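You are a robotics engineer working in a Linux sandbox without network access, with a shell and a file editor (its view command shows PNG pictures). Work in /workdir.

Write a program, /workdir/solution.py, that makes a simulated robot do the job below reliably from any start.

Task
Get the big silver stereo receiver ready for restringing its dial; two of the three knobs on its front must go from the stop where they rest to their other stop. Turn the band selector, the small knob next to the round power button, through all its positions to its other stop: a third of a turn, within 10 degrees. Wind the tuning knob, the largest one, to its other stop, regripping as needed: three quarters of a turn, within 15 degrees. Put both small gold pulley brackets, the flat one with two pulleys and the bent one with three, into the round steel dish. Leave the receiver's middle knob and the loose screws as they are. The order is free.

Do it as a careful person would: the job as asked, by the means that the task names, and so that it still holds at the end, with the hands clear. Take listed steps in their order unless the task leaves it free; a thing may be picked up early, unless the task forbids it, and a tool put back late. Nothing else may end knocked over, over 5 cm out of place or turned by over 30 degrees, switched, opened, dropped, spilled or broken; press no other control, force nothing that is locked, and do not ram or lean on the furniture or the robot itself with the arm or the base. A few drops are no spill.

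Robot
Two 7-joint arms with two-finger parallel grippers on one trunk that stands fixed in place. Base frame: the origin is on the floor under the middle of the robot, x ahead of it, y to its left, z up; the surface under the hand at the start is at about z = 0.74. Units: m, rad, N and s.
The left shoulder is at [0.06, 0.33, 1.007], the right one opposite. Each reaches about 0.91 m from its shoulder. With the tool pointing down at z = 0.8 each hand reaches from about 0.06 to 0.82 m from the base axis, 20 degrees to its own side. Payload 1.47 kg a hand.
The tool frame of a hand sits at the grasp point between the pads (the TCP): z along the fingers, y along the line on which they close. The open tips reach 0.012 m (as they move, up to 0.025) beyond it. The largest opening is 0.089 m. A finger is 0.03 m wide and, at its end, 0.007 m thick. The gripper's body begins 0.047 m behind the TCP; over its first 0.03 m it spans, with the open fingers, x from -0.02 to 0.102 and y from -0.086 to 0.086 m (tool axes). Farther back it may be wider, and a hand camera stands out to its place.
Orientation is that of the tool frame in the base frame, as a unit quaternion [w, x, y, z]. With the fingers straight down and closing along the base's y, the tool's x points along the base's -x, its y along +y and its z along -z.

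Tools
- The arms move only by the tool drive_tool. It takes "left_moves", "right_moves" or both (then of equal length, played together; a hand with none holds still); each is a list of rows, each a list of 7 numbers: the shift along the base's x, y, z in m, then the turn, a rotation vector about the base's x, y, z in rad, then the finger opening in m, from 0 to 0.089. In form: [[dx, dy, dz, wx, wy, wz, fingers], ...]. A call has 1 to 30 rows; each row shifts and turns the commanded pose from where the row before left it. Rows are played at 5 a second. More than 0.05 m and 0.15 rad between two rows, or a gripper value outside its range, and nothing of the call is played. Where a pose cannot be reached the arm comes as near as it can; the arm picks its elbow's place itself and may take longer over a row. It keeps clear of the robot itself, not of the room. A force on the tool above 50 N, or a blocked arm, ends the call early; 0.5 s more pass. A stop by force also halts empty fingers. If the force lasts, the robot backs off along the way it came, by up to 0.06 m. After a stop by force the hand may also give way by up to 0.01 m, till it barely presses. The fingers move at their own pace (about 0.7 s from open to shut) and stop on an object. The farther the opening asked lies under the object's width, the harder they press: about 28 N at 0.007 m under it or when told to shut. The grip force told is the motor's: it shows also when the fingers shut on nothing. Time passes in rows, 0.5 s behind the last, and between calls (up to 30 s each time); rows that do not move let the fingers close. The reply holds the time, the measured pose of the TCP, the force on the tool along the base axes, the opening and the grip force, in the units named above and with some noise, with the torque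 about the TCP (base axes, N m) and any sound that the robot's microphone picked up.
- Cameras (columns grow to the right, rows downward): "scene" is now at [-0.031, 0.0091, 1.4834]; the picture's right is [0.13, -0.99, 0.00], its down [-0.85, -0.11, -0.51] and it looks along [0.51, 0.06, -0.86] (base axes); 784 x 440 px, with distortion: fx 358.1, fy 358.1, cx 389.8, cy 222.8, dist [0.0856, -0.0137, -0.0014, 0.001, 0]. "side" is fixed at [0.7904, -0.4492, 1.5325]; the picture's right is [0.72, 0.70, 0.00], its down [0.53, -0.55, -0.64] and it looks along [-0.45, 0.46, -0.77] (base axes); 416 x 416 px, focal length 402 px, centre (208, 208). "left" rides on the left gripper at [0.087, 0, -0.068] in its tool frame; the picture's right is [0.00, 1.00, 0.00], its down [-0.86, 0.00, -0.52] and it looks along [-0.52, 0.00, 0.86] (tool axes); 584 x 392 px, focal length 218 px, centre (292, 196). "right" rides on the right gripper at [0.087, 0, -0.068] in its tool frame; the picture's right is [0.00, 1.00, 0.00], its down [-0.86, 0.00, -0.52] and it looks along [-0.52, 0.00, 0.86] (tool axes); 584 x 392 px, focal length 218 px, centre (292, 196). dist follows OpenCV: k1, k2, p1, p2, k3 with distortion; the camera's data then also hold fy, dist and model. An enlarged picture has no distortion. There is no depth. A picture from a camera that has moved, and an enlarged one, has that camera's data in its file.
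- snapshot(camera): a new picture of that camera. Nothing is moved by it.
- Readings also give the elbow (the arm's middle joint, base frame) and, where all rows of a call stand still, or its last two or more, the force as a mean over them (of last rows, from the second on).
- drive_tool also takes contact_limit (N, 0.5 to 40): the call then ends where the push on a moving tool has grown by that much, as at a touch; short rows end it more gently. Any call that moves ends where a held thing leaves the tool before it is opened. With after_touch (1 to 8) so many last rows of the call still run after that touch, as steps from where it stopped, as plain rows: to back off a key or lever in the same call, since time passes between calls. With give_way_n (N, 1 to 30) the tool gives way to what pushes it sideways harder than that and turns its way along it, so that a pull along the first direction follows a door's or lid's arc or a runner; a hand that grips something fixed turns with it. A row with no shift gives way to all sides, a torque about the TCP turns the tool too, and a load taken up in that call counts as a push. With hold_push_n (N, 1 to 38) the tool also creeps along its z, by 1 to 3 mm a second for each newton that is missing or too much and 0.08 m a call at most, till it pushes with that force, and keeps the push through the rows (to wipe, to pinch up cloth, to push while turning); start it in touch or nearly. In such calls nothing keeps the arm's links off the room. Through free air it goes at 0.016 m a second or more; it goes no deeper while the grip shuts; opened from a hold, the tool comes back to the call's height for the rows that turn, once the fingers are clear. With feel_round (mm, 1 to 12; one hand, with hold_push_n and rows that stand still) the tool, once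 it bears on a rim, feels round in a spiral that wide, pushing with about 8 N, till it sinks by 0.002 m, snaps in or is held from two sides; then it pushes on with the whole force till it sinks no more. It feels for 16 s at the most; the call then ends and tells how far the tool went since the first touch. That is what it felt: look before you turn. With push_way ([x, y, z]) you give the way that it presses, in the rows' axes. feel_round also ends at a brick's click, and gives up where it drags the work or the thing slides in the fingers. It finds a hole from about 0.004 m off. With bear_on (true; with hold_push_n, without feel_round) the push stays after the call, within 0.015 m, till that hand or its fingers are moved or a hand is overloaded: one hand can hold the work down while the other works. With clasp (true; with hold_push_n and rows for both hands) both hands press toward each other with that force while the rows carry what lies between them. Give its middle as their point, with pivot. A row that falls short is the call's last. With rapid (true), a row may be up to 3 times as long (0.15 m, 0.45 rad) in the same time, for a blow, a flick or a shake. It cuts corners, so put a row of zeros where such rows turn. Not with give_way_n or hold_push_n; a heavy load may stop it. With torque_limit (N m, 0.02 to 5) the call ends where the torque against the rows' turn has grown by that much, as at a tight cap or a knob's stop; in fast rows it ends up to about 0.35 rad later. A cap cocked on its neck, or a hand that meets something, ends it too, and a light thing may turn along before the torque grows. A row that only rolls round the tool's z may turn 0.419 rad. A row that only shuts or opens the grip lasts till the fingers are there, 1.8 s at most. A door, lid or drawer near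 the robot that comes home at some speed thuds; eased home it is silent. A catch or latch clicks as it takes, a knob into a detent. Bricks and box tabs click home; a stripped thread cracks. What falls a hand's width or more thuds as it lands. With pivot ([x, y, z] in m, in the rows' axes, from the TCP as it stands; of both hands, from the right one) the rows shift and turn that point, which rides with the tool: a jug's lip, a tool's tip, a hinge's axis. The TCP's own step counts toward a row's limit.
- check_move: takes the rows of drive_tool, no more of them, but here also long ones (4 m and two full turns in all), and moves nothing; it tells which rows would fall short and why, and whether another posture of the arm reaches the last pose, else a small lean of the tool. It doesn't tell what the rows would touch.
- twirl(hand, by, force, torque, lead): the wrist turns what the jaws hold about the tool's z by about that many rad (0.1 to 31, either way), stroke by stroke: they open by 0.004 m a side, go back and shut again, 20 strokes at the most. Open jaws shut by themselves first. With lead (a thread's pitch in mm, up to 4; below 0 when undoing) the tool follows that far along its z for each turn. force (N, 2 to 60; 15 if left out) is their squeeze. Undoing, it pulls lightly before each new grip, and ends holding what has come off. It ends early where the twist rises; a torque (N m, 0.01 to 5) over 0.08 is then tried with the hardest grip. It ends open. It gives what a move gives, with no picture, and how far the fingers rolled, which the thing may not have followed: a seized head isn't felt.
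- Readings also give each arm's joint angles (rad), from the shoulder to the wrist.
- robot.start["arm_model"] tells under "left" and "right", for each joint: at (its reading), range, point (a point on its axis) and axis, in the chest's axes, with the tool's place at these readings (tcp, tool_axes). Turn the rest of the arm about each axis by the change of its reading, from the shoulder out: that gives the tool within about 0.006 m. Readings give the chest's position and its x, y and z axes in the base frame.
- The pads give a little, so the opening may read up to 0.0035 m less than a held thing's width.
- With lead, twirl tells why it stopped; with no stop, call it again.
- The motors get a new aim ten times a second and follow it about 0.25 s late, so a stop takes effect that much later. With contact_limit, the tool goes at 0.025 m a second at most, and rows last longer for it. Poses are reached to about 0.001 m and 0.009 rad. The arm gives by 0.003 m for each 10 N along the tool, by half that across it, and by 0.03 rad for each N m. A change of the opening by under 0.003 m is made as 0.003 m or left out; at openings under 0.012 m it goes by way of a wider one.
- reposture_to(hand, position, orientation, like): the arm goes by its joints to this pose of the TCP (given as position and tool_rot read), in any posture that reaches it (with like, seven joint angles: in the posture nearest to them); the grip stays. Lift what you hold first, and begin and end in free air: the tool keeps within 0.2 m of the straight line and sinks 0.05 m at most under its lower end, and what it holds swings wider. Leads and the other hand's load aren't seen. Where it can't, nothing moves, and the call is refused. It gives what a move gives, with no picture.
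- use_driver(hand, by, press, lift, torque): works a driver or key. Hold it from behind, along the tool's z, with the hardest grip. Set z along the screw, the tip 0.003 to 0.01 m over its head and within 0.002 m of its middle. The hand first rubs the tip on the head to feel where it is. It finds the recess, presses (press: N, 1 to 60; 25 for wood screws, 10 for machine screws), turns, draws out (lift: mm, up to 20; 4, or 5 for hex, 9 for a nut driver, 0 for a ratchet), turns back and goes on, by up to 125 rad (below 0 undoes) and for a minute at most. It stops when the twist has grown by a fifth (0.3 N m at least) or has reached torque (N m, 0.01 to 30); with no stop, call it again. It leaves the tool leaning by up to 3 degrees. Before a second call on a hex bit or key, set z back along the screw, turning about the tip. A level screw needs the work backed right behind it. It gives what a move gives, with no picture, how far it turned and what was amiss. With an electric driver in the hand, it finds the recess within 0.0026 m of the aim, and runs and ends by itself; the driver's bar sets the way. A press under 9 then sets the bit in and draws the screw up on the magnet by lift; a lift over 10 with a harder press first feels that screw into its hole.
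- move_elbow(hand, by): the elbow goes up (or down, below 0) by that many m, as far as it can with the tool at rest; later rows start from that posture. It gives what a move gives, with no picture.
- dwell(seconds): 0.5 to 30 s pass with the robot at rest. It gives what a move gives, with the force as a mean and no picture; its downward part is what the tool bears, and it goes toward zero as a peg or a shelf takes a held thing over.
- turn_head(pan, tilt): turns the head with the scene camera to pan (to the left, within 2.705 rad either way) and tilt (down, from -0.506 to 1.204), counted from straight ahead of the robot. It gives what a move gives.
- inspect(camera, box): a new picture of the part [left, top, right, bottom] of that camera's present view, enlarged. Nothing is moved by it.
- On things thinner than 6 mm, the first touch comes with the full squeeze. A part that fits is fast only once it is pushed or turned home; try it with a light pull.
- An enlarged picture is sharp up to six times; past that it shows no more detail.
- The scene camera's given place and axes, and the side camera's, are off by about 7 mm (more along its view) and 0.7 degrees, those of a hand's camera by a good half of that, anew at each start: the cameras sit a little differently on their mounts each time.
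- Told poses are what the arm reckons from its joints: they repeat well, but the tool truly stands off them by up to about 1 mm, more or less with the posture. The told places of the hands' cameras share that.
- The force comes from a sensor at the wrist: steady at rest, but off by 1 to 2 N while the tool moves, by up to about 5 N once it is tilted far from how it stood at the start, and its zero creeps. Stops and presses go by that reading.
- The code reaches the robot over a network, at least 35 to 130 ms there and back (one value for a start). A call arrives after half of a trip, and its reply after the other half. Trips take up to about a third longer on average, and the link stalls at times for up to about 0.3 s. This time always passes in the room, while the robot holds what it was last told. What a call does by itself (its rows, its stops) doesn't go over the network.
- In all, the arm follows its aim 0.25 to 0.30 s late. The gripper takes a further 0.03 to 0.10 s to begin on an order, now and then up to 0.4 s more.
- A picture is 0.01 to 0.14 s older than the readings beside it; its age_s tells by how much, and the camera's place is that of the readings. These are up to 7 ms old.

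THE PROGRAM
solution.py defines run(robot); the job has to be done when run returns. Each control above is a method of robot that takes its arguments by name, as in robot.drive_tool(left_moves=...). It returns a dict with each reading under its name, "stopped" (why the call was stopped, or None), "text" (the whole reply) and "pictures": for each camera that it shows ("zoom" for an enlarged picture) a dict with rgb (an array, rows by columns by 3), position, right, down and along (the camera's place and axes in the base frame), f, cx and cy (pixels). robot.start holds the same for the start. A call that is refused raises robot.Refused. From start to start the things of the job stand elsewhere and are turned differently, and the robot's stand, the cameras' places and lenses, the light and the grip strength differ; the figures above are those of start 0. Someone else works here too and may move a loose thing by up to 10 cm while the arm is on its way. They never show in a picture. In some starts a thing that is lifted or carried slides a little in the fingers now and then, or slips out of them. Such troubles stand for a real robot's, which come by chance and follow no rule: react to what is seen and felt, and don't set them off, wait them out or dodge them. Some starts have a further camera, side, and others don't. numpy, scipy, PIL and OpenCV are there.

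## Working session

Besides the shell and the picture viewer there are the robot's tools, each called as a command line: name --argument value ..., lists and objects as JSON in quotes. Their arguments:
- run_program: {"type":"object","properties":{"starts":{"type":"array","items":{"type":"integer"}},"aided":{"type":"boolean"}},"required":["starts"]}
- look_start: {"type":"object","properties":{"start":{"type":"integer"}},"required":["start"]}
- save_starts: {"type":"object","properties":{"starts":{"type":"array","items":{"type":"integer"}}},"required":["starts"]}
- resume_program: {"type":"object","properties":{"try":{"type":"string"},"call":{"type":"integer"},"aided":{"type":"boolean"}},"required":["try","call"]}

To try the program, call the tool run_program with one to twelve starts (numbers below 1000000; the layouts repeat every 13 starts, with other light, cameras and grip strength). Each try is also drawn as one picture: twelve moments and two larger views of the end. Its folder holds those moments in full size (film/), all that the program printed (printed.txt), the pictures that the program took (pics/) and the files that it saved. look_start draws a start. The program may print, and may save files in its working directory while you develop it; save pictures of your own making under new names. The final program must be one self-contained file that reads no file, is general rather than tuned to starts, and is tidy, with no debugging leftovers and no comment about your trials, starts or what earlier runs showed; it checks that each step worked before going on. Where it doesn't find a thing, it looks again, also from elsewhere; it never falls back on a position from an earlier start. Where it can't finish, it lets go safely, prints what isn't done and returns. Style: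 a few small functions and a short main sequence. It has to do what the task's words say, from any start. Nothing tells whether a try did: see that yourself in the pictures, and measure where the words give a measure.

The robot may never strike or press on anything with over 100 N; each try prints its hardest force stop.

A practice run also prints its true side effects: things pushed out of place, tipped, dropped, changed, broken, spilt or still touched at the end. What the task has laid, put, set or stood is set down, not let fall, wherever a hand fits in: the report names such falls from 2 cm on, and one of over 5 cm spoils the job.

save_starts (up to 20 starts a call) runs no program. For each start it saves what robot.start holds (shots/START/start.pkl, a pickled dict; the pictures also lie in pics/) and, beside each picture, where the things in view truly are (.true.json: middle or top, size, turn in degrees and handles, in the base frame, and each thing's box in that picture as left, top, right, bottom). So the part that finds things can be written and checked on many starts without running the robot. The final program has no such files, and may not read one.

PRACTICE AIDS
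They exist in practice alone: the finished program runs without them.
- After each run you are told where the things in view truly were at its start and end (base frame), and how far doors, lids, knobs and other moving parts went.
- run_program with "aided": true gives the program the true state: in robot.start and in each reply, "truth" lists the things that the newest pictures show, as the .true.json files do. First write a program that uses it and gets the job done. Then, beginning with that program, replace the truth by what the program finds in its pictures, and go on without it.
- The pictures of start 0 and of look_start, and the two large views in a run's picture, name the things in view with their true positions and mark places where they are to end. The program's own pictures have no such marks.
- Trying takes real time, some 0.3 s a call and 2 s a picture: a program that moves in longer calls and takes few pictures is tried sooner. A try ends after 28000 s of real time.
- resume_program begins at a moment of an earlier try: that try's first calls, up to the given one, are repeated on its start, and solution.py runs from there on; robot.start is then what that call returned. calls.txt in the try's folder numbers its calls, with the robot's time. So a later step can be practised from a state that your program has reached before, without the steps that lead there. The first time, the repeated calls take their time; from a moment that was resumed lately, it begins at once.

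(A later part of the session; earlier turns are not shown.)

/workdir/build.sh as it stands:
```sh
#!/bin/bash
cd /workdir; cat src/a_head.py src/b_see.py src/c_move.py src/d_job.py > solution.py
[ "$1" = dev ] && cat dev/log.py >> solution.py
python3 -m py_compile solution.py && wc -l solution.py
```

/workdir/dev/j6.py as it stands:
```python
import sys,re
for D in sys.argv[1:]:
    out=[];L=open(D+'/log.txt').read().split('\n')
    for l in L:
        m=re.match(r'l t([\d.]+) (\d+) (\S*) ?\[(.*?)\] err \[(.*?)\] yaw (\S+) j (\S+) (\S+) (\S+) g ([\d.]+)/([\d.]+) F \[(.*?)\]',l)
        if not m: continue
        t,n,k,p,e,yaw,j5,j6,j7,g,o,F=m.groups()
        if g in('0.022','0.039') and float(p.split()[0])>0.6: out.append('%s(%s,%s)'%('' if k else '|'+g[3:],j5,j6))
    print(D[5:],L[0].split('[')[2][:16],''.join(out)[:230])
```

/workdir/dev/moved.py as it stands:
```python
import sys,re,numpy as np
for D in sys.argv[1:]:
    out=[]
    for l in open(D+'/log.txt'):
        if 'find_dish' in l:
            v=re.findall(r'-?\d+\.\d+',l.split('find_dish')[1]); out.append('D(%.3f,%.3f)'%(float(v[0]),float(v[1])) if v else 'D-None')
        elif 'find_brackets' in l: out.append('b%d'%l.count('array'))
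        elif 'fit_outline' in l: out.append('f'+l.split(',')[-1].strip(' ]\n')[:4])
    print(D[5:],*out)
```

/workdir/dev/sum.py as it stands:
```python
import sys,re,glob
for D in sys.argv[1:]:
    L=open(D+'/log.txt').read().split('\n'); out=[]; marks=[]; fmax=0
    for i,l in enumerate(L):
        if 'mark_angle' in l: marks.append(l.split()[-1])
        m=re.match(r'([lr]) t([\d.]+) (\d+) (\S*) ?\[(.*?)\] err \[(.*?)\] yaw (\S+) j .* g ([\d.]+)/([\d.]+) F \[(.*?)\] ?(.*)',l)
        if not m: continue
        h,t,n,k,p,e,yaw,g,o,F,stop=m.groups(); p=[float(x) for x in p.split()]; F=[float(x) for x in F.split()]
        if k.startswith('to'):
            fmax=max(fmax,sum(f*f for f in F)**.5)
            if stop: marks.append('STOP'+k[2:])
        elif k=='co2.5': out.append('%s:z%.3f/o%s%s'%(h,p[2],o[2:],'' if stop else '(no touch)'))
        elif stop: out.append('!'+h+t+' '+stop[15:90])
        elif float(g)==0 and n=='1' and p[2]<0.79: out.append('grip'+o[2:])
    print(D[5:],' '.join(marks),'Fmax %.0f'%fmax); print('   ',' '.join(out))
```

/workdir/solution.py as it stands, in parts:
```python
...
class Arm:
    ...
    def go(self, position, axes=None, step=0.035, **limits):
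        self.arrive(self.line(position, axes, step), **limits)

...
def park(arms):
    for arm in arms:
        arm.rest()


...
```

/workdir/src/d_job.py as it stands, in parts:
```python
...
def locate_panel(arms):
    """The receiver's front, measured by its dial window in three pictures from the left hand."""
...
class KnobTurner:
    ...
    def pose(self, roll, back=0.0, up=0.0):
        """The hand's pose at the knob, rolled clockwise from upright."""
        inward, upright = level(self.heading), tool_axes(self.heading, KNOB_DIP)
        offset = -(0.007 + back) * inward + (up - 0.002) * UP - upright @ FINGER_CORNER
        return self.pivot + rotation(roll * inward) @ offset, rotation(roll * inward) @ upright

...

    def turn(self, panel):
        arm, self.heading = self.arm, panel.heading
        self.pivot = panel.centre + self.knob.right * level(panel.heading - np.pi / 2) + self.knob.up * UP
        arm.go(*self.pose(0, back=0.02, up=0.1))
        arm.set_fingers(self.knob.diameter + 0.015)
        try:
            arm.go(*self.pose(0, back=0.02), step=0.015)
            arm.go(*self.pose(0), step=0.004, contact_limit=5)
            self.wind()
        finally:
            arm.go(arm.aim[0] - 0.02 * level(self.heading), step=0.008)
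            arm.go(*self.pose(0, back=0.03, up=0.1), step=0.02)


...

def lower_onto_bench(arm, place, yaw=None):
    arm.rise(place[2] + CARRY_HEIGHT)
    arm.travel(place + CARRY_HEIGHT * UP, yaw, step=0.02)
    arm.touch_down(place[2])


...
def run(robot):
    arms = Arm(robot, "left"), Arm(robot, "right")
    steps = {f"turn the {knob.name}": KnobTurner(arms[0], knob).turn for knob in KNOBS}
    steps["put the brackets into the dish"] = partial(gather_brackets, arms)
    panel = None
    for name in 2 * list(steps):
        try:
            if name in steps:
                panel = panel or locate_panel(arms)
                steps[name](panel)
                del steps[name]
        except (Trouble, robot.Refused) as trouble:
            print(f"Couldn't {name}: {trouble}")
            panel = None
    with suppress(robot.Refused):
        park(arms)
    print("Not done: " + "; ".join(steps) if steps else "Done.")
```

```bash
cd /workdir; python3 dev/sum.py runs/015*; python3 dev/j6.py runs/015* | cut -c1-190; python3 dev/moved.py runs/015*
```

```text
015_start107 -135.6 -93.4 -49.9 -9.2 STOP0.15 -16.0 -136.9 -95.5 -54.7 -14.9 24.6 62.6 101.7 STOP0.15 134.0 Fmax 4
    l:z0.765/o0281 grip0173 l:z0.783/o0145 r:z0.765/o0391 grip0276 r:z0.780/o0276
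015_start108 -132.6 -93.1 -51.9 -11.9 STOP0.15 -12.1 -132.7 -92.5 -51.6 -12.0 26.5 65.3 103.4 STOP0.15 132.2 Fmax 7
    l:z0.765/o0284 grip0160 l:z0.791/o0092 r:z0.764/o0388 grip0276 r:z0.780/o0276
015_start109 -135.2 -94.5 -54.3 -14.2 STOP0.15 -16.7 -135.6 -95.0 -55.4 -14.4 25.4 65.6 106.4 STOP0.15 134.7 Fmax 6
    l:z0.765/o0285 grip0099 l:z0.779/o0096 r:z0.764/o0387 grip0275 r:z0.780/o0272
015_start111 -136.9 -92.5 -51.5 -10.9 STOP0.15 -11.7 -136.0 -93.0 -52.6 -12.0 26.5 65.3 102.6 STOP0.15 132.0 Fmax 6
    r:z0.764/o0394 grip0272 r:z0.780/o0275 l:z0.765/o0279 grip0163 l:z0.786/o0092
015_start113 -133.6 -88.1 -48.2 -9.6 STOP0.15 -12.8 -133.3 -90.9 -50.2 -12.9 25.0 62.1 100.6 STOP0.15 131.6 Fmax 7
    l:z0.765/o0281 grip0168 l:z0.780/o0168 r:z0.765/o0389 grip0275 r:z0.780/o0275
015_start115 -132.3 -90.6 -49.2 -11.6 STOP0.15 -12.9 -133.7 -93.3 -53.5 -14.4 24.4 64.2 103.8 STOP0.15 132.4 Fmax 8
    l:z0.765/o0271 grip0173 l:z0.779/o0173 r:z0.764/o0389 grip0276 r:z0.779/o0276
015_start107 0.638 , 0.138 ,  |22(-1.3,0.2)(-1.1,1.1)|22(-1.3,0.2)(-1.1,1.1)|22(-1.3,0.2)(-1.1,0.5)(-1.0,1.1)|22(-1.3,0.2)(-1.3,0.2)|39(-1.3,0.2)(-1.0,1.2)|39(-1.3,0.2)(-1.0,1.2)|39(-1.3,0.3
015_start108 0.68  , 0.252 ,  |22(-1.1,0.2)(-1.1,1.0)|22(-1.1,0.2)(-1.1,1.0)|22(-1.1,0.2)(-1.1,0.5)(-1.1,1.0)|22(-1.1,0.2)(-1.1,0.2)|39(-1.1,0.2)(-1.0,1.1)|39(-1.1,0.2)(-0.9,1.1)|39(-1.1,0.2
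015_start109 0.674 , 0.156 ,  |22(-1.3,0.2)(-1.0,1.1)|22(-1.3,0.2)(-1.0,1.1)|22(-1.3,0.2)(-1.1,0.6)(-1.0,1.1)|22(-1.3,0.2)(-1.2,0.2)|39(-1.3,0.2)(-1.0,1.2)|39(-1.2,0.2)(-1.0,1.2)|39(-1.2,0.2
015_start111 0.722 , 0.144 ,  |22(-1.1,0.2)(-1.0,1.1)|22(-1.1,0.2)(-1.0,1.1)|22(-1.1,0.2)(-1.0,0.5)(-1.0,1.1)|22(-1.1,0.2)(-1.1,0.2)|39(-1.0,0.2)(-0.9,1.2)|39(-1.0,0.2)(-0.8,1.2)|39(-1.0,0.2
015_start113 0.674 , 0.192 ,  |22(-1.2,0.2)(-1.1,1.1)|22(-1.2,0.2)(-1.1,1.1)|22(-1.2,0.2)(-1.1,0.5)(-1.1,1.1)|22(-1.2,0.2)(-1.2,0.2)|39(-1.2,0.2)(-0.9,1.2)|39(-1.1,0.2)(-0.9,1.2)|39(-1.1,0.2
015_start115 0.662 , 0.186 ,  |22(-1.3,0.2)(-1.1,1.1)|22(-1.3,0.2)(-1.1,1.1)|22(-1.3,0.2)(-1.1,0.5)(-1.1,1.1)|22(-1.2,0.2)(-1.2,0.2)|39(-1.2,0.2)(-1.0,1.2)|39(-1.2,0.2)(-1.0,1.2)|39(-1.2,0.2
015_start107 f1.0 f1.0 f1.0 f0.99 D(0.278,0.090) b2 b1 b1 D(0.294,0.096) D(0.294,0.095) D(0.299,0.096) b1 D(0.278,0.090) b2 f1.0 b1 b1 D(0.297,0.096) D(0.297,0.096) D(0.296,0.096) b2
015_start108 f1.0 f1.0 f1.0 f1.0 D(0.353,0.276) b2 b1 b1 D(0.341,0.276) D(0.341,0.276) D(0.343,0.275) b1 D(0.353,0.276) b1 f1.0 b1 b1 D(0.343,0.275) D(0.343,0.275) D(0.344,0.276) b2
015_start109 f0.85 f1.0 f1.0 f0.93 D(0.345,-0.096) b3 b1 b1 b1 D(0.345,-0.101) D(0.348,-0.102) b1 D(0.345,-0.096) b2 f1.0 b1 b1 D(0.348,-0.101) D(0.348,-0.101) D(0.345,-0.102) b2
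015_start111 f1.0 f1.0 f1.0 f0.98 D(0.345,-0.051) b1 f0.85 b1 b1 D(0.341,-0.056) D(0.338,-0.057) D(0.343,-0.054) b1 D(0.345,-0.051) b1 b1 b2 b1 b1 D(0.341,-0.054) D(0.341,-0.054) D(0.343,-0.054) b2
015_start113 f1.0 f1.0 f1.0 f0.95 D(0.356,-0.106) b2 b1 b1 D(0.354,-0.102) D(0.356,-0.102) b1 D(0.356,-0.105) b2 f1.0 b1 b1 D(0.353,-0.102) D(0.356,-0.101) b2
015_start115 f0.85 f1.0 f1.0 f1.0 D(0.356,0.002) b2 b1 b1 D(0.359,0.002) D(0.359,0.003) b1 D(0.356,0.002) b2 f1.0 b1 b1 D(0.357,0.002) D(0.356,0.002) b2
```

```bash
cd /workdir; python3 - <<'E'
p='src/d_job.py'; s=open(p).read()
s=s[:s.index("    panel = None\n    for name in 2")]+'''    panel, undone = None, []
    for name, step in steps.items():
        for _ in range(3):
            try:
                panel = panel or locate_panel(arms)
                step(panel)
                break
            except (Trouble, robot.Refused) as trouble:
                print(f"Couldn't {name}: {trouble}")
                panel = None
        else:
            undone.append(name)
    with suppress(robot.Refused):
        park(arms)
    print("Not done: " + "; ".join(undone) if undone else "Done.")
'''
s=s.replace("arm.go(*self.pose(0, back=0.02), step=0.015)","arm.go(*self.pose(0, back=0.02), step=0.005, contact_limit=8)")
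s=s.replace('''    def turn(self, panel):
''','''    def turn(self, panel):
        """Come down in front of the knob, slide the open fingers over it, wind it and draw back."""
''')
s=s.replace('''def lower_onto_bench(arm, place, yaw=None):
''','''def lower_onto_bench(arm, place, yaw=None):
    """Carry to a place on the bench and down onto it."""
''')
open(p,'w').write(s)
E
./build.sh; awk 'length>120{print FILENAME": "FNR": "length}' solution.py; python3 -m pyflakes solution.py 2>&1 | head; python3 - <<'E'
import re,ast
s=open('/workdir/solution.py').read(); t=ast.parse(s)
names=[n.name for n in ast.walk(t) if isinstance(n,(ast.FunctionDef,ast.ClassDef))]+re.findall(r'\b[A-Z][A-Z_]{2,}\b',s)
print([n for n in set(names) if len(re.findall(r'\b'+n+r'\b',s))<2])
print(sorted([(n.end_lineno-n.lineno+1,n.name) for n in ast.walk(t) if isinstance(n,ast.FunctionDef)])[-6:])
print(re.findall(r'open\(|pickle|truth|import .*',s))
E
grep -n "#" solution.py | cut -c1-140 | sed -n 1,45p
```

```text
765 solution.py
python3.13: No module named pyflakes
['run', 'MORPH_OPEN', 'CHAIN_APPROX_NONE', 'TCP', 'MORPH_ELLIPSE', 'RETR_EXTERNAL', 'BORDER_CONSTANT', 'BORDER_REPLICATE', 'MORPH_CLOSE']
[(18, 'straddle'), (19, 'calibrate'), (19, 'run'), (20, 'locate_panel'), (23, 'aim_at'), (28, 'gather_brackets')]
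['import namedtuple', 'import suppress', 'import partial', 'import cv2', 'import numpy as np', 'import gaussian_filter1d, map_coordinates', 'import least_squares', 'import Rotation']
18:BENCH = 0.74                                # rough height of the bench; the receiver tells the exact one
20:# The hand, in the tool's axes.
22:CAMERA_VIEW = np.array([-0.429, 0.0, 0.903])     # a line of sight that passes under the fingers
23:FINGER_CORNER = np.array([-0.015, 0.0, 0.024])   # tip corner on the side away from the camera
27:# The arms, given for the left one.
29:REACH = 0.69                                # from the shoulder as seen from above, with the fingers down
34:KNOB_DIP = np.radians(63)                   # the fingers' slope at a knob
35:STROKE = 0.7                                # how far the hand rolls about a knob in one grip
37:# Heights of the TCP over the bench.
38:CLEAR_HEIGHT = 0.2                          # over all that stands on it
40:CARRY_HEIGHT = 0.08                         # just over the rim of the dish
42:# The receiver's front, measured from the middle of its black dial window.
44:WINDOW_HEIGHT = 0.1123                      # over the bench
45:FRONT_SPAN = (-0.225, 0.185)                # its left and right end
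47:KNOBS = (                                   # stops: where the index mark points, clockwise from the top
55:Panel = namedtuple("Panel", "centre heading")       # heading: the way into the receiver's front
63:# ---------------------------------------------------------------- geometry
109:# ---------------------------------------------------------------- seeing
221:    direction = slope ** 2 / (np.abs(slope) ** 2 + 0.04 ** 2)       # the angle doubled: either side may be the dark one
301:# ---------------------------------------------------------------- moving
310:        self.aim, self.grip = self.pose, WIDE_OPEN      # as last commanded: rows count from there
483:# ---------------------------------------------------------------- the knobs
512:        self.doubt = 0.004 / knob.mark_radius           # how far off a reading of the mark may be
556:        wrist_bend = self.arm.reading("joint angles")[5]        # rolling anticlockwise must leave some of it
584:# ---------------------------------------------------------------- the brackets
734:            else:                                       # lay it where the other arm reaches it
745:# ---------------------------------------------------------------- the job
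```

View /workdir/runs/015_start108/film.png

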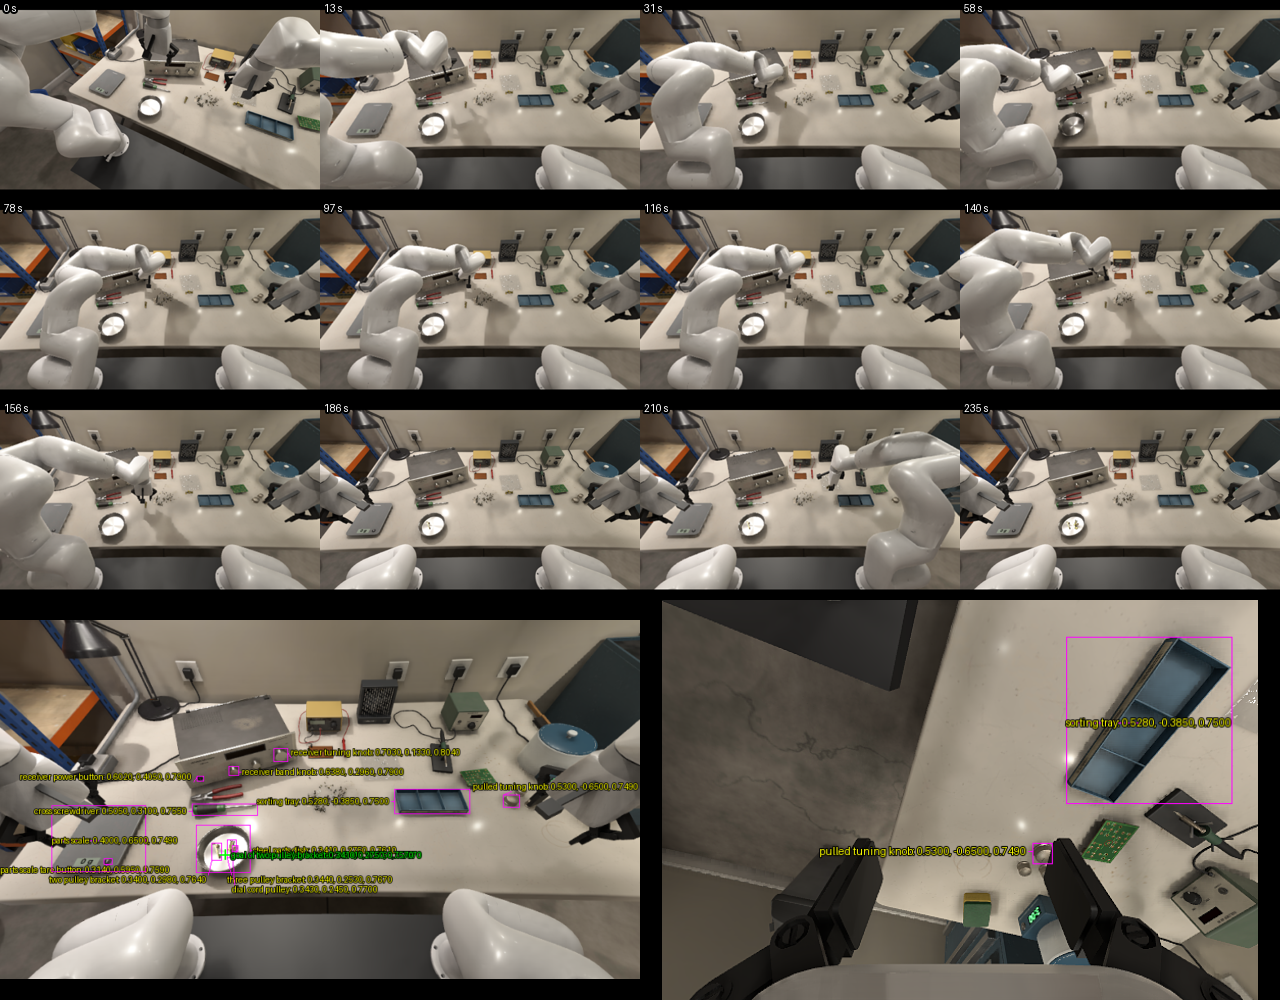

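run_program --starts '[5005,6007,7009,8011,9013,10015,11017,12019,13021,14023,15025,16027]'

```text
start 5005: the program ran to its end; ended at 258 s after 195 calls; force stops 0; side effects: none; picture: runs/016_start5005/film.png
truly, at the start (base frame, m): receiver band knob middle [0.638, 0.246, 0.79], turned to 0.0 degrees (shut 0.0, open 120.0); receiver tuning knob middle [0.703, 0.083, 0.804], turned to 0.0 degrees (shut 0.0, open 270.0); three pulley bracket middle [0.483, -0.294, 0.753], turned 1.0 degrees; steel parts dish middle [0.323, -0.138, 0.761], turned -7.0 degrees; two pulley bracket middle [0.501, 0.091, 0.746], turned -163.0 degrees; cross screwdriver middle [0.505, 0.26, 0.755], turned -82.0 degrees; receiver power button middle [0.602, 0.355, 0.79], slid to -0.0 (shut 0.0, open 0.002); pliers middle [0.572, 0.303, 0.748], turned 105.0 degrees; snapped dial cord middle [0.547, -0.146, 0.751]; dial cord pulley middle [0.48, -0.303, 0.756], turned to -0.0 degrees (shut 0.0, open 360.0); dial cord pulley middle [0.461, -0.293, 0.744], turned to 0.0 degrees (shut 0.0, open 360.0); receiver volume knob middle [0.668, 0.171, 0.79], turned to 0.0 degrees (shut 0.0, open 270.0); dial pointer carriage middle [0.538, -0.021, 0.747], turned -86.0 degrees; parts scale tare button middle [0.314, 0.545, 0.759], slid to -0.0 (shut 0.0, open 0.002)
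truly, at the end (base frame, m): receiver band knob middle [0.638, 0.246, 0.79], turned to 120.0 degrees (shut 0.0, open 120.0); receiver tuning knob middle [0.703, 0.083, 0.804], turned to 270.0 degrees (shut 0.0, open 270.0); three pulley bracket middle [0.315, -0.162, 0.767], turned -40.0 degrees; steel parts dish middle [0.323, -0.138, 0.761], turned -7.0 degrees; two pulley bracket middle [0.344, -0.122, 0.76], turned 90.0 degrees; parts scale tare button middle [0.314, 0.545, 0.759], slid to -0.0 (shut 0.0, open 0.002); parts scale middle [0.4, 0.6, 0.749], turned -90.0 degrees; sorting tray middle [0.528, -0.436, 0.75], turned -90.0 degrees; dial cord pulley middle [0.307, -0.166, 0.77], turned to 22.0 degrees (shut 0.0, open 360.0); cross screwdriver middle [0.505, 0.26, 0.755], turned -82.0 degrees; receiver power button middle [0.602, 0.355, 0.79], slid to -0.0 (shut 0.0, open 0.002); dial cord pulley middle [0.311, -0.157, 0.761], turned to 0.0 degrees (shut 0.0, open 360.0); dial cord pulley middle [0.299, -0.147, 0.758], turned to 0.7 degrees (shut 0.0, open 360.0); pulled tuning knob middle [0.53, -0.7, 0.749], turned -90.0 degrees; dial cord pulley middle [0.353, -0.133, 0.763], turned to -1277.4 degrees (shut 0.0, open 360.0); pliers middle [0.572, 0.303, 0.748], turned 105.0 degrees
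truly, parts that move: receiver band knob turns from 0 (shut) to 120 (open) degrees: 0 at the start, 0 to 120 on the way, 120 at the end; receiver tuning knob turns from 0 (shut) to 270 (open) degrees: 0 at the start, 0 to 270 on the way, 270 at the end; receiver power button slides from 0 (shut) to 2 (open) mm: -0 at the start, -0 to -0 on the way, -0 at the end; dial cord pulley turns from 0 (shut) to 360 (open) degrees: -0 at the start, -0 to -0 on the way, -0 at the end; dial cord pulley turns from 0 (shut) to 360 (open) degrees: 0 at the start, 0 to 0 on the way, 0 at the end; receiver volume knob turns from 0 (shut) to 270 (open) degrees: 0 at the start, 0 to 0 on the way, 0 at the end; parts scale tare button slides from 0 (shut) to 2 (open) mm: -0 at the start, -0 to -0 on the way, -0 at the end; dial cord pulley turns from 0 (shut) to 360 (open) degrees: -0 at the start, -0 to -0 on the way, -0 at the end
Done.

start 6007: the program ran to its end; ended at 230 s after 176 calls; force stops 0; side effects: none; picture: runs/016_start6007/film.png
truly, at the start (base frame, m): receiver band knob middle [0.638, 0.196, 0.79], turned to 0.0 degrees (shut 0.0, open 120.0); receiver tuning knob middle [0.703, 0.033, 0.804], turned to 0.0 degrees (shut 0.0, open 270.0); three pulley bracket middle [0.586, -0.321, 0.753], turned 76.0 degrees; steel parts dish middle [0.292, -0.005, 0.761], turned 94.0 degrees; two pulley bracket middle [0.509, -0.004, 0.746], turned 103.0 degrees; cross screwdriver middle [0.505, 0.21, 0.755], turned -82.0 degrees; receiver power button middle [0.602, 0.305, 0.79], slid to -0.0 (shut 0.0, open 0.002); pliers middle [0.572, 0.253, 0.748], turned 105.0 degrees; snapped dial cord middle [0.547, -0.196, 0.751]; dial cord pulley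 middle [0.488, 0.0, 0.749], turned to -0.0 degrees (shut 0.0, open 360.0); receiver volume knob middle [0.668, 0.121, 0.79], turned to 0.0 degrees (shut 0.0, open 270.0); dial pointer carriage middle [0.538, -0.071, 0.747], turned -86.0 degrees; dial cord pulley middle [0.521, -0.013, 0.749], turned to -0.0 degrees (shut 0.0, open 360.0); dial cord pulley middle [0.593, -0.326, 0.756], turned to -0.0 degrees (shut 0.0, open 360.0); stereo receiver middle [0.781, 0.21, 0.812], turned -68.0 degrees; parts scale tare button middle [0.314, 0.495, 0.759], slid to -0.0 (shut 0.0, open 0.002)
truly, at the end (base frame, m): receiver band knob middle [0.638, 0.196, 0.79], turned to 120.0 degrees (shut 0.0, open 120.0); receiver tuning knob middle [0.703, 0.033, 0.804], turned to 269.6 degrees (shut 0.0, open 270.0); three pulley bracket middle [0.276, 0.012, 0.767], turned -145.0 degrees; steel parts dish middle [0.292, -0.005, 0.761], turned 94.0 degrees; two pulley bracket middle [0.303, -0.023, 0.764], turned 150.0 degrees; parts scale tare button middle [0.314, 0.495, 0.759], slid to -0.0 (shut 0.0, open 0.002); parts scale middle [0.4, 0.55, 0.749], turned -90.0 degrees; sorting tray middle [0.528, -0.485, 0.75], turned -90.0 degrees; receiver power button middle [0.602, 0.305, 0.79], slid to -0.0 (shut 0.0, open 0.002); cross screwdriver middle [0.505, 0.21, 0.755], turned -82.0 degrees
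truly, parts that move: receiver band knob turns from 0 (shut) to 120 (open) degrees: 0 at the start, 0 to 120 on the way, 120 at the end; receiver tuning knob turns from 0 (shut) to 270 (open) degrees: 0 at the start, 0 to 269.7 on the way, 269.6 at the end; receiver power button slides from 0 (shut) to 2 (open) mm: -0 at the start, -0 to -0 on the way, -0 at the end; dial cord pulley turns from 0 (shut) to 360 (open) degrees: -0 at the start, -0 to -0 on the way, -0 at the end; receiver volume knob turns from 0 (shut) to 270 (open) degrees: 0 at the start, 0 to 0 on the way, 0 at the end; dial cord pulley turns from 0 (shut) to 360 (open) degrees: -0 at the start, -0 to -0 on the way, -0 at the end; dial cord pulley turns from 0 (shut) to 360 (open) degrees: -0 at the start, -0 to -0 on the way, -0 at the end; parts scale tare button slides from 0 (shut) to 2 (open) mm: -0 at the start, -0 to -0 on the way, -0 at the end
Done.

start 7009: the program ran to its end; ended at 256 s after 184 calls; force stops 0; side effects: none; picture: runs/016_start7009/film.png
truly, at the start (base frame, m): receiver band knob middle [0.638, 0.296, 0.79], turned to 0.0 degrees (shut 0.0, open 120.0); receiver tuning knob middle [0.703, 0.133, 0.804], turned to 0.0 degrees (shut 0.0, open 270.0); three pulley bracket middle [0.565, -0.208, 0.753], turned 1.0 degrees; steel parts dish middle [0.364, 0.122, 0.761], turned -70.0 degrees; two pulley bracket middle [0.664, -0.09, 0.746], turned 0.0 degrees; snapped dial cord middle [0.547, -0.096, 0.751]; dial pointer carriage middle [0.538, 0.029, 0.747], turned -86.0 degrees; dial cord pulley middle [0.562, -0.217, 0.756], turned to -0.0 degrees (shut 0.0, open 360.0); dial cord pulley middle [0.653, -0.099, 0.749], turned to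 -0.0 degrees (shut 0.0, open 360.0); dial cord pulley middle [0.673, -0.07, 0.749], turned to -0.0 degrees (shut 0.0, open 360.0); cross screwdriver middle [0.505, 0.31, 0.755], turned -82.0 degrees; receiver volume knob middle [0.668, 0.221, 0.79], turned to 0.0 degrees (shut 0.0, open 270.0); receiver power button middle [0.602, 0.405, 0.79], slid to -0.0 (shut 0.0, open 0.002); pliers middle [0.572, 0.353, 0.748], turned 105.0 degrees; zip bag middle [0.714, -0.242, 0.742], its own corners [[0.637, -0.322, 0.744], [0.798, -0.314, 0.745], [0.79, -0.164, 0.743], [0.63, -0.173, 0.745]], 100% lying open; sorting tray middle [0.528, -0.385, 0.75], turned -90.0 degrees
truly, at the end (base frame, m): receiver band knob middle [0.638, 0.296, 0.79], turned to 120.0 degrees (shut 0.0, open 120.0); receiver tuning knob middle [0.703, 0.133, 0.804], turned to 269.6 degrees (shut 0.0, open 270.0); three pulley bracket middle [0.367, 0.147, 0.767], turned 6.0 degrees; steel parts dish middle [0.364, 0.122, 0.761], turned -70.0 degrees; two pulley bracket middle [0.361, 0.097, 0.764], turned -29.0 degrees; parts scale tare button middle [0.314, 0.595, 0.759], slid to -0.0 (shut 0.0, open 0.002); parts scale middle [0.4, 0.65, 0.749], turned -90.0 degrees; sorting tray middle [0.528, -0.385, 0.75], turned -90.0 degrees; cross screwdriver middle [0.505, 0.31, 0.755], turned -82.0 degrees; receiver power button middle [0.602, 0.405, 0.79], slid to -0.0 (shut 0.0, open 0.002); pulled tuning knob middle [0.53, -0.65, 0.749], turned -90.0 degrees; pulled tone knob middle [0.515, -0.705, 0.749], turned -10.0 degrees; pliers middle [0.572, 0.353, 0.748], turned 105.0 degrees; dial cord pulley middle [0.345, 0.147, 0.758], turned to -0.3 degrees (shut 0.0, open 360.0); dial cord pulley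 middle [0.361, 0.148, 0.761], turned to -0.0 degrees (shut 0.0, open 360.0); dial cord pulley middle [0.365, 0.139, 0.77], turned to 9.1 degrees (shut 0.0, open 360.0)
truly, parts that move: receiver band knob turns from 0 (shut) to 120 (open) degrees: 0 at the start, 0 to 120 on the way, 120 at the end; receiver tuning knob turns from 0 (shut) to 270 (open) degrees: 0 at the start, 0 to 269.6 on the way, 269.6 at the end; dial cord pulley turns from 0 (shut) to 360 (open) degrees: -0 at the start, -0 to -0 on the way, -0 at the end; dial cord pulley turns from 0 (shut) to 360 (open) degrees: -0 at the start, -0 to -0 on the way, -0 at the end; dial cord pulley turns from 0 (shut) to 360 (open) degrees: -0 at the start, -0 to -0 on the way, -0 at the end; receiver volume knob turns from 0 (shut) to 270 (open) degrees: 0 at the start, 0 to 0 on the way, 0 at the end; receiver power button slides from 0 (shut) to 2 (open) mm: -0 at the start, -0 to -0 on the way, -0 at the end; parts scale tare button slides from 0 (shut) to 2 (open) mm: -0 at the start, -0 to -0 on the way, -0 at the end
Done.

start 8011: the program ran to its end; ended at 252 s after 190 calls; force stops 0; side effects: none; picture: runs/016_start8011/film.png
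truly, at the start (base frame, m): receiver band knob middle [0.638, 0.196, 0.79], turned to 0.0 degrees (shut 0.0, open 120.0); receiver tuning knob middle [0.703, 0.033, 0.804], turned to 0.0 degrees (shut 0.0, open 270.0); three pulley bracket middle [0.666, -0.2, 0.753], turned 57.0 degrees; steel parts dish middle [0.297, 0.096, 0.761], turned -57.0 degrees; two pulley bracket middle [0.529, 0.055, 0.746], turned 39.0 degrees; dial pointer carriage middle [0.538, -0.071, 0.747], turned -86.0 degrees; snapped dial cord middle [0.547, -0.196, 0.751]; snapped dial cord middle [0.6, -0.198, 0.748]; dial cord pulley middle [0.526, 0.041, 0.749], turned to -0.0 degrees (shut 0.0, open 360.0); cross screwdriver middle [0.505, 0.21, 0.755], turned -82.0 degrees; dial cord pulley middle [0.523, 0.077, 0.749], turned to -0.0 degrees (shut 0.0, open 360.0); receiver power button middle [0.602, 0.305, 0.79], slid to -0.0 (shut 0.0, open 0.002); dial cord pulley middle [0.671, -0.207, 0.756], turned to -0.0 degrees (shut 0.0, open 360.0); pliers middle [0.572, 0.253, 0.748], turned 105.0 degrees; receiver volume knob middle [0.668, 0.122, 0.79], turned to 0.0 degrees (shut 0.0, open 270.0); parts scale tare button middle [0.314, 0.495, 0.759], slid to -0.0 (shut 0.0, open 0.002)
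truly, at the end (base frame, m): receiver band knob middle [0.637, 0.196, 0.79], turned to 120.0 degrees (shut 0.0, open 120.0); receiver tuning knob middle [0.703, 0.033, 0.804], turned to 269.8 degrees (shut 0.0, open 270.0); three pulley bracket middle [0.296, 0.071, 0.767], turned -178.0 degrees; steel parts dish middle [0.297, 0.096, 0.761], turned -57.0 degrees; two pulley bracket middle [0.303, 0.119, 0.76], turned 107.0 degrees; parts scale tare button middle [0.314, 0.495, 0.759], slid to -0.0 (shut 0.0, open 0.002); parts scale middle [0.4, 0.55, 0.749], turned -90.0 degrees; sorting tray middle [0.528, -0.485, 0.75], turned -90.0 degrees; receiver power button middle [0.602, 0.305, 0.79], slid to -0.0 (shut 0.0, open 0.002); cross screwdriver middle [0.505, 0.21, 0.755], turned -82.0 degrees; dial cord pulley middle [0.281, 0.122, 0.763], turned to -0.1 degrees (shut 0.0, open 360.0)
truly, parts that move: receiver band knob turns from 0 (shut) to 120 (open) degrees: 0 at the start, 0 to 120 on the way, 120 at the end; receiver tuning knob turns from 0 (shut) to 270 (open) degrees: 0 at the start, 0 to 269.8 on the way, 269.8 at the end; dial cord pulley turns from 0 (shut) to 360 (open) degrees: -0 at the start, -0 to -0 on the way, -0 at the end; dial cord pulley turns from 0 (shut) to 360 (open) degrees: -0 at the start, -0 to -0 on the way, -0 at the end; receiver power button slides from 0 (shut) to 2 (open) mm: -0 at the start, -0 to -0 on the way, -0 at the end; dial cord pulley turns from 0 (shut) to 360 (open) degrees: -0 at the start, -0 to -0 on the way, -0 at the end; receiver volume knob turns from 0 (shut) to 270 (open) degrees: 0 at the start, 0 to 0 on the way, 0 at the end; parts scale tare button slides from 0 (shut) to 2 (open) mm: -0 at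 the start, -0 to -0 on the way, -0 at the end
Done.

start 9013: the program ran to its end; ended at 237 s after 182 calls; force stops 0; side effects: none; picture: runs/016_start9013/film.png
truly, at the start (base frame, m): receiver band knob middle [0.638, 0.296, 0.79], turned to 0.0 degrees (shut 0.0, open 120.0); receiver tuning knob middle [0.703, 0.133, 0.804], turned to 0.0 degrees (shut 0.0, open 270.0); three pulley bracket middle [0.601, -0.221, 0.753], turned -79.0 degrees; steel parts dish middle [0.341, 0.275, 0.761], turned -163.0 degrees; two pulley bracket middle [0.501, 0.091, 0.746], turned 120.0 degrees; snapped dial cord middle [0.547, -0.096, 0.751]; cross screwdriver middle [0.505, 0.31, 0.755], turned -82.0 degrees; dial pointer carriage middle [0.538, 0.029, 0.747], turned -86.0 degrees; dial cord pulley middle [0.478, 0.089, 0.749], turned to -0.0 degrees (shut 0.0, open 360.0); snapped dial cord middle [0.6, -0.098, 0.748]; dial cord pulley middle [0.514, 0.086, 0.749], turned to -0.0 degrees (shut 0.0, open 360.0); receiver power button middle [0.602, 0.405, 0.79], slid to -0.0 (shut 0.0, open 0.002); pliers middle [0.572, 0.353, 0.748], turned 105.0 degrees; dial cord pulley middle [0.592, -0.22, 0.756], turned to -0.0 degrees (shut 0.0, open 360.0); dial cord pulley middle [0.601, -0.215, 0.747], turned to -0.0 degrees (shut 0.0, open 360.0); receiver volume knob middle [0.668, 0.221, 0.79], turned to 0.0 degrees (shut 0.0, open 270.0)
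truly, at the end (base frame, m): receiver band knob middle [0.638, 0.296, 0.79], turned to 120.0 degrees (shut 0.0, open 120.0); receiver tuning knob middle [0.703, 0.133, 0.804], turned to 269.4 degrees (shut 0.0, open 270.0); three pulley bracket middle [0.349, 0.253, 0.767], turned 41.0 degrees; steel parts dish middle [0.341, 0.275, 0.761], turned -163.0 degrees; two pulley bracket middle [0.335, 0.298, 0.76], turned 150.0 degrees; parts scale tare button middle [0.314, 0.595, 0.759], slid to -0.0 (shut 0.0, open 0.002); dial cord pulley middle [0.349, 0.301, 0.763], turned to -18.8 degrees (shut 0.0, open 360.0); dial cord pulley middle [0.316, 0.286, 0.763], turned to -1.6 degrees (shut 0.0, open 360.0); parts scale middle [0.4, 0.65, 0.749], turned -90.0 degrees; dial cord pulley middle [0.352, 0.245, 0.77], turned to 9.5 degrees (shut 0.0, open 360.0); dial cord pulley middle [0.344, 0.251, 0.761], turned to 0.0 degrees (shut 0.0, open 360.0); dial cord pulley middle [0.332, 0.24, 0.758], turned to 7.3 degrees (shut 0.0, open 360.0); cross screwdriver middle [0.505, 0.31, 0.755], turned -82.0 degrees; sorting tray middle [0.528, -0.385, 0.75], turned -90.0 degrees; receiver power button middle [0.602, 0.405, 0.79], slid to -0.0 (shut 0.0, open 0.002); pulled tuning knob middle [0.53, -0.65, 0.749], turned -90.0 degrees
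truly, parts that move: receiver band knob turns from 0 (shut) to 120 (open) degrees: 0 at the start, 0 to 120 on the way, 120 at the end; receiver tuning knob turns from 0 (shut) to 270 (open) degrees: 0 at the start, 0 to 269.4 on the way, 269.4 at the end; dial cord pulley turns from 0 (shut) to 360 (open) degrees: -0 at the start, -0 to -0 on the way, -0 at the end; dial cord pulley turns from 0 (shut) to 360 (open) degrees: -0 at the start, -0 to -0 on the way, -0 at the end; receiver power button slides from 0 (shut) to 2 (open) mm: -0 at the start, -0 to -0 on the way, -0 at the end; dial cord pulley turns from 0 (shut) to 360 (open) degrees: -0 at the start, -0 to -0 on the way, -0 at the end; dial cord pulley turns from 0 (shut) to 360 (open) degrees: -0 at the start, -0 to -0 on the way, -0 at the end; receiver volume knob turns from 0 (shut) to 270 (open) degrees: 0 at the start, 0 to 0 on the way, 0 at the end
Done.

start 10015: the program ran to its end; ended at 244 s after 181 calls; force stops 0; side effects: none; picture: runs/016_start10015/film.png
truly, at the start (base frame, m): receiver band knob middle [0.638, 0.196, 0.79], turned to 0.0 degrees (shut 0.0, open 120.0); receiver tuning knob middle [0.703, 0.033, 0.804], turned to 0.0 degrees (shut 0.0, open 270.0); three pulley bracket middle [0.576, -0.305, 0.753], turned -115.0 degrees; steel parts dish middle [0.346, -0.102, 0.761], turned -109.0 degrees; two pulley bracket middle [0.493, -0.008, 0.746], turned -87.0 degrees; snapped dial cord middle [0.547, -0.196, 0.751]; dial pointer carriage middle [0.538, -0.071, 0.747], turned -86.0 degrees; parts scale middle [0.4, 0.55, 0.749], turned -90.0 degrees; dial cord pulley middle [0.57, -0.299, 0.756], turned to -0.0 degrees (shut 0.0,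 open 360.0); dial cord pulley middle [0.483, 0.003, 0.749], turned to -0.0 degrees (shut 0.0, open 360.0); stereo receiver plug middle [0.68, 0.7, 0.788], turned -90.0 degrees; parts scale tare button middle [0.314, 0.495, 0.759], slid to -0.0 (shut 0.0, open 0.002); stereo receiver cord middle [0.67, 0.576, 0.753]; sorting tray middle [0.528, -0.485, 0.75], turned -90.0 degrees; zip bag middle [0.714, -0.342, 0.742], its own corners [[0.637, -0.422, 0.744], [0.798, -0.414, 0.745], [0.79, -0.264, 0.743], [0.63, -0.273, 0.745]], 100% lying open; receiver volume knob middle [0.668, 0.121, 0.79], turned to 0.0 degrees (shut 0.0, open 270.0)
truly, at the end (base frame, m): receiver band knob middle [0.638, 0.196, 0.79], turned to 120.0 degrees (shut 0.0, open 120.0); receiver tuning knob middle [0.703, 0.033, 0.804], turned to 269.6 degrees (shut 0.0, open 270.0); three pulley bracket middle [0.343, -0.078, 0.767], turned -166.0 degrees; steel parts dish middle [0.346, -0.102, 0.761], turned -109.0 degrees; two pulley bracket middle [0.348, -0.122, 0.76], turned -51.0 degrees; parts scale tare button middle [0.314, 0.495, 0.759], slid to -0.0 (shut 0.0, open 0.002); parts scale middle [0.4, 0.55, 0.749], turned -90.0 degrees; sorting tray middle [0.528, -0.485, 0.75], turned -90.0 degrees; receiver power button middle [0.602, 0.305, 0.79], slid to -0.0 (shut 0.0, open 0.002); cross screwdriver middle [0.505, 0.21, 0.755], turned -82.0 degrees; dial cord pulley middle [0.334, -0.119, 0.763], turned to -13.9 degrees (shut 0.0, open 360.0)
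truly, parts that move: receiver band knob turns from 0 (shut) to 120 (open) degrees: 0 at the start, 0 to 120 on the way, 120 at the end; receiver tuning knob turns from 0 (shut) to 270 (open) degrees: 0 at the start, 0 to 269.8 on the way, 269.6 at the end; dial cord pulley turns from 0 (shut) to 360 (open) degrees: -0 at the start, -0 to -0 on the way, -0 at the end; dial cord pulley turns from 0 (shut) to 360 (open) degrees: -0 at the start, -0 to -0 on the way, -0 at the end; parts scale tare button slides from 0 (shut) to 2 (open) mm: -0 at the start, -0 to -0 on the way, -0 at the end; receiver volume knob turns from 0 (shut) to 270 (open) degrees: 0 at the start, 0 to 0 on the way, 0 at the end; receiver power button slides from 0 (shut) to 2 (open) mm: -0 at the start, -0 to -0 on the way, -0 at the end; dial cord pulley turns from 0 (shut) to 360 (open) degrees: -0 at the start, -13.9 to -0 on the way, -13.9 at the end
Done.

start 11017: the program ran to its end; ended at 256 s after 190 calls; force stops 0; side effects: none; picture: runs/016_start11017/film.png
truly, at the start (base frame, m): receiver band knob middle [0.688, 0.246, 0.79], turned to 0.0 degrees (shut 0.0, open 120.0); receiver tuning knob middle [0.753, 0.083, 0.804], turned to 0.0 degrees (shut 0.0, open 270.0); three pulley bracket middle [0.541, -0.218, 0.753], turned -166.0 degrees; steel parts dish middle [0.352, 0.246, 0.761], turned 64.0 degrees; two pulley bracket middle [0.571, 0.037, 0.746], turned -136.0 degrees; cross screwdriver middle [0.555, 0.26, 0.755], turned -82.0 degrees; dial cord pulley middle [0.542, -0.209, 0.756], turned to -0.0 degrees (shut 0.0, open 360.0); dial pointer carriage middle [0.588, -0.021, 0.747], turned -86.0 degrees; snapped dial cord middle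 [0.597, -0.146, 0.751]; receiver power button middle [0.652, 0.355, 0.79], slid to -0.0 (shut 0.0, open 0.002); pliers middle [0.622, 0.303, 0.748], turned 105.0 degrees; snapped dial cord middle [0.65, -0.148, 0.748]; receiver volume knob middle [0.718, 0.171, 0.79], turned to 0.0 degrees (shut 0.0, open 270.0)
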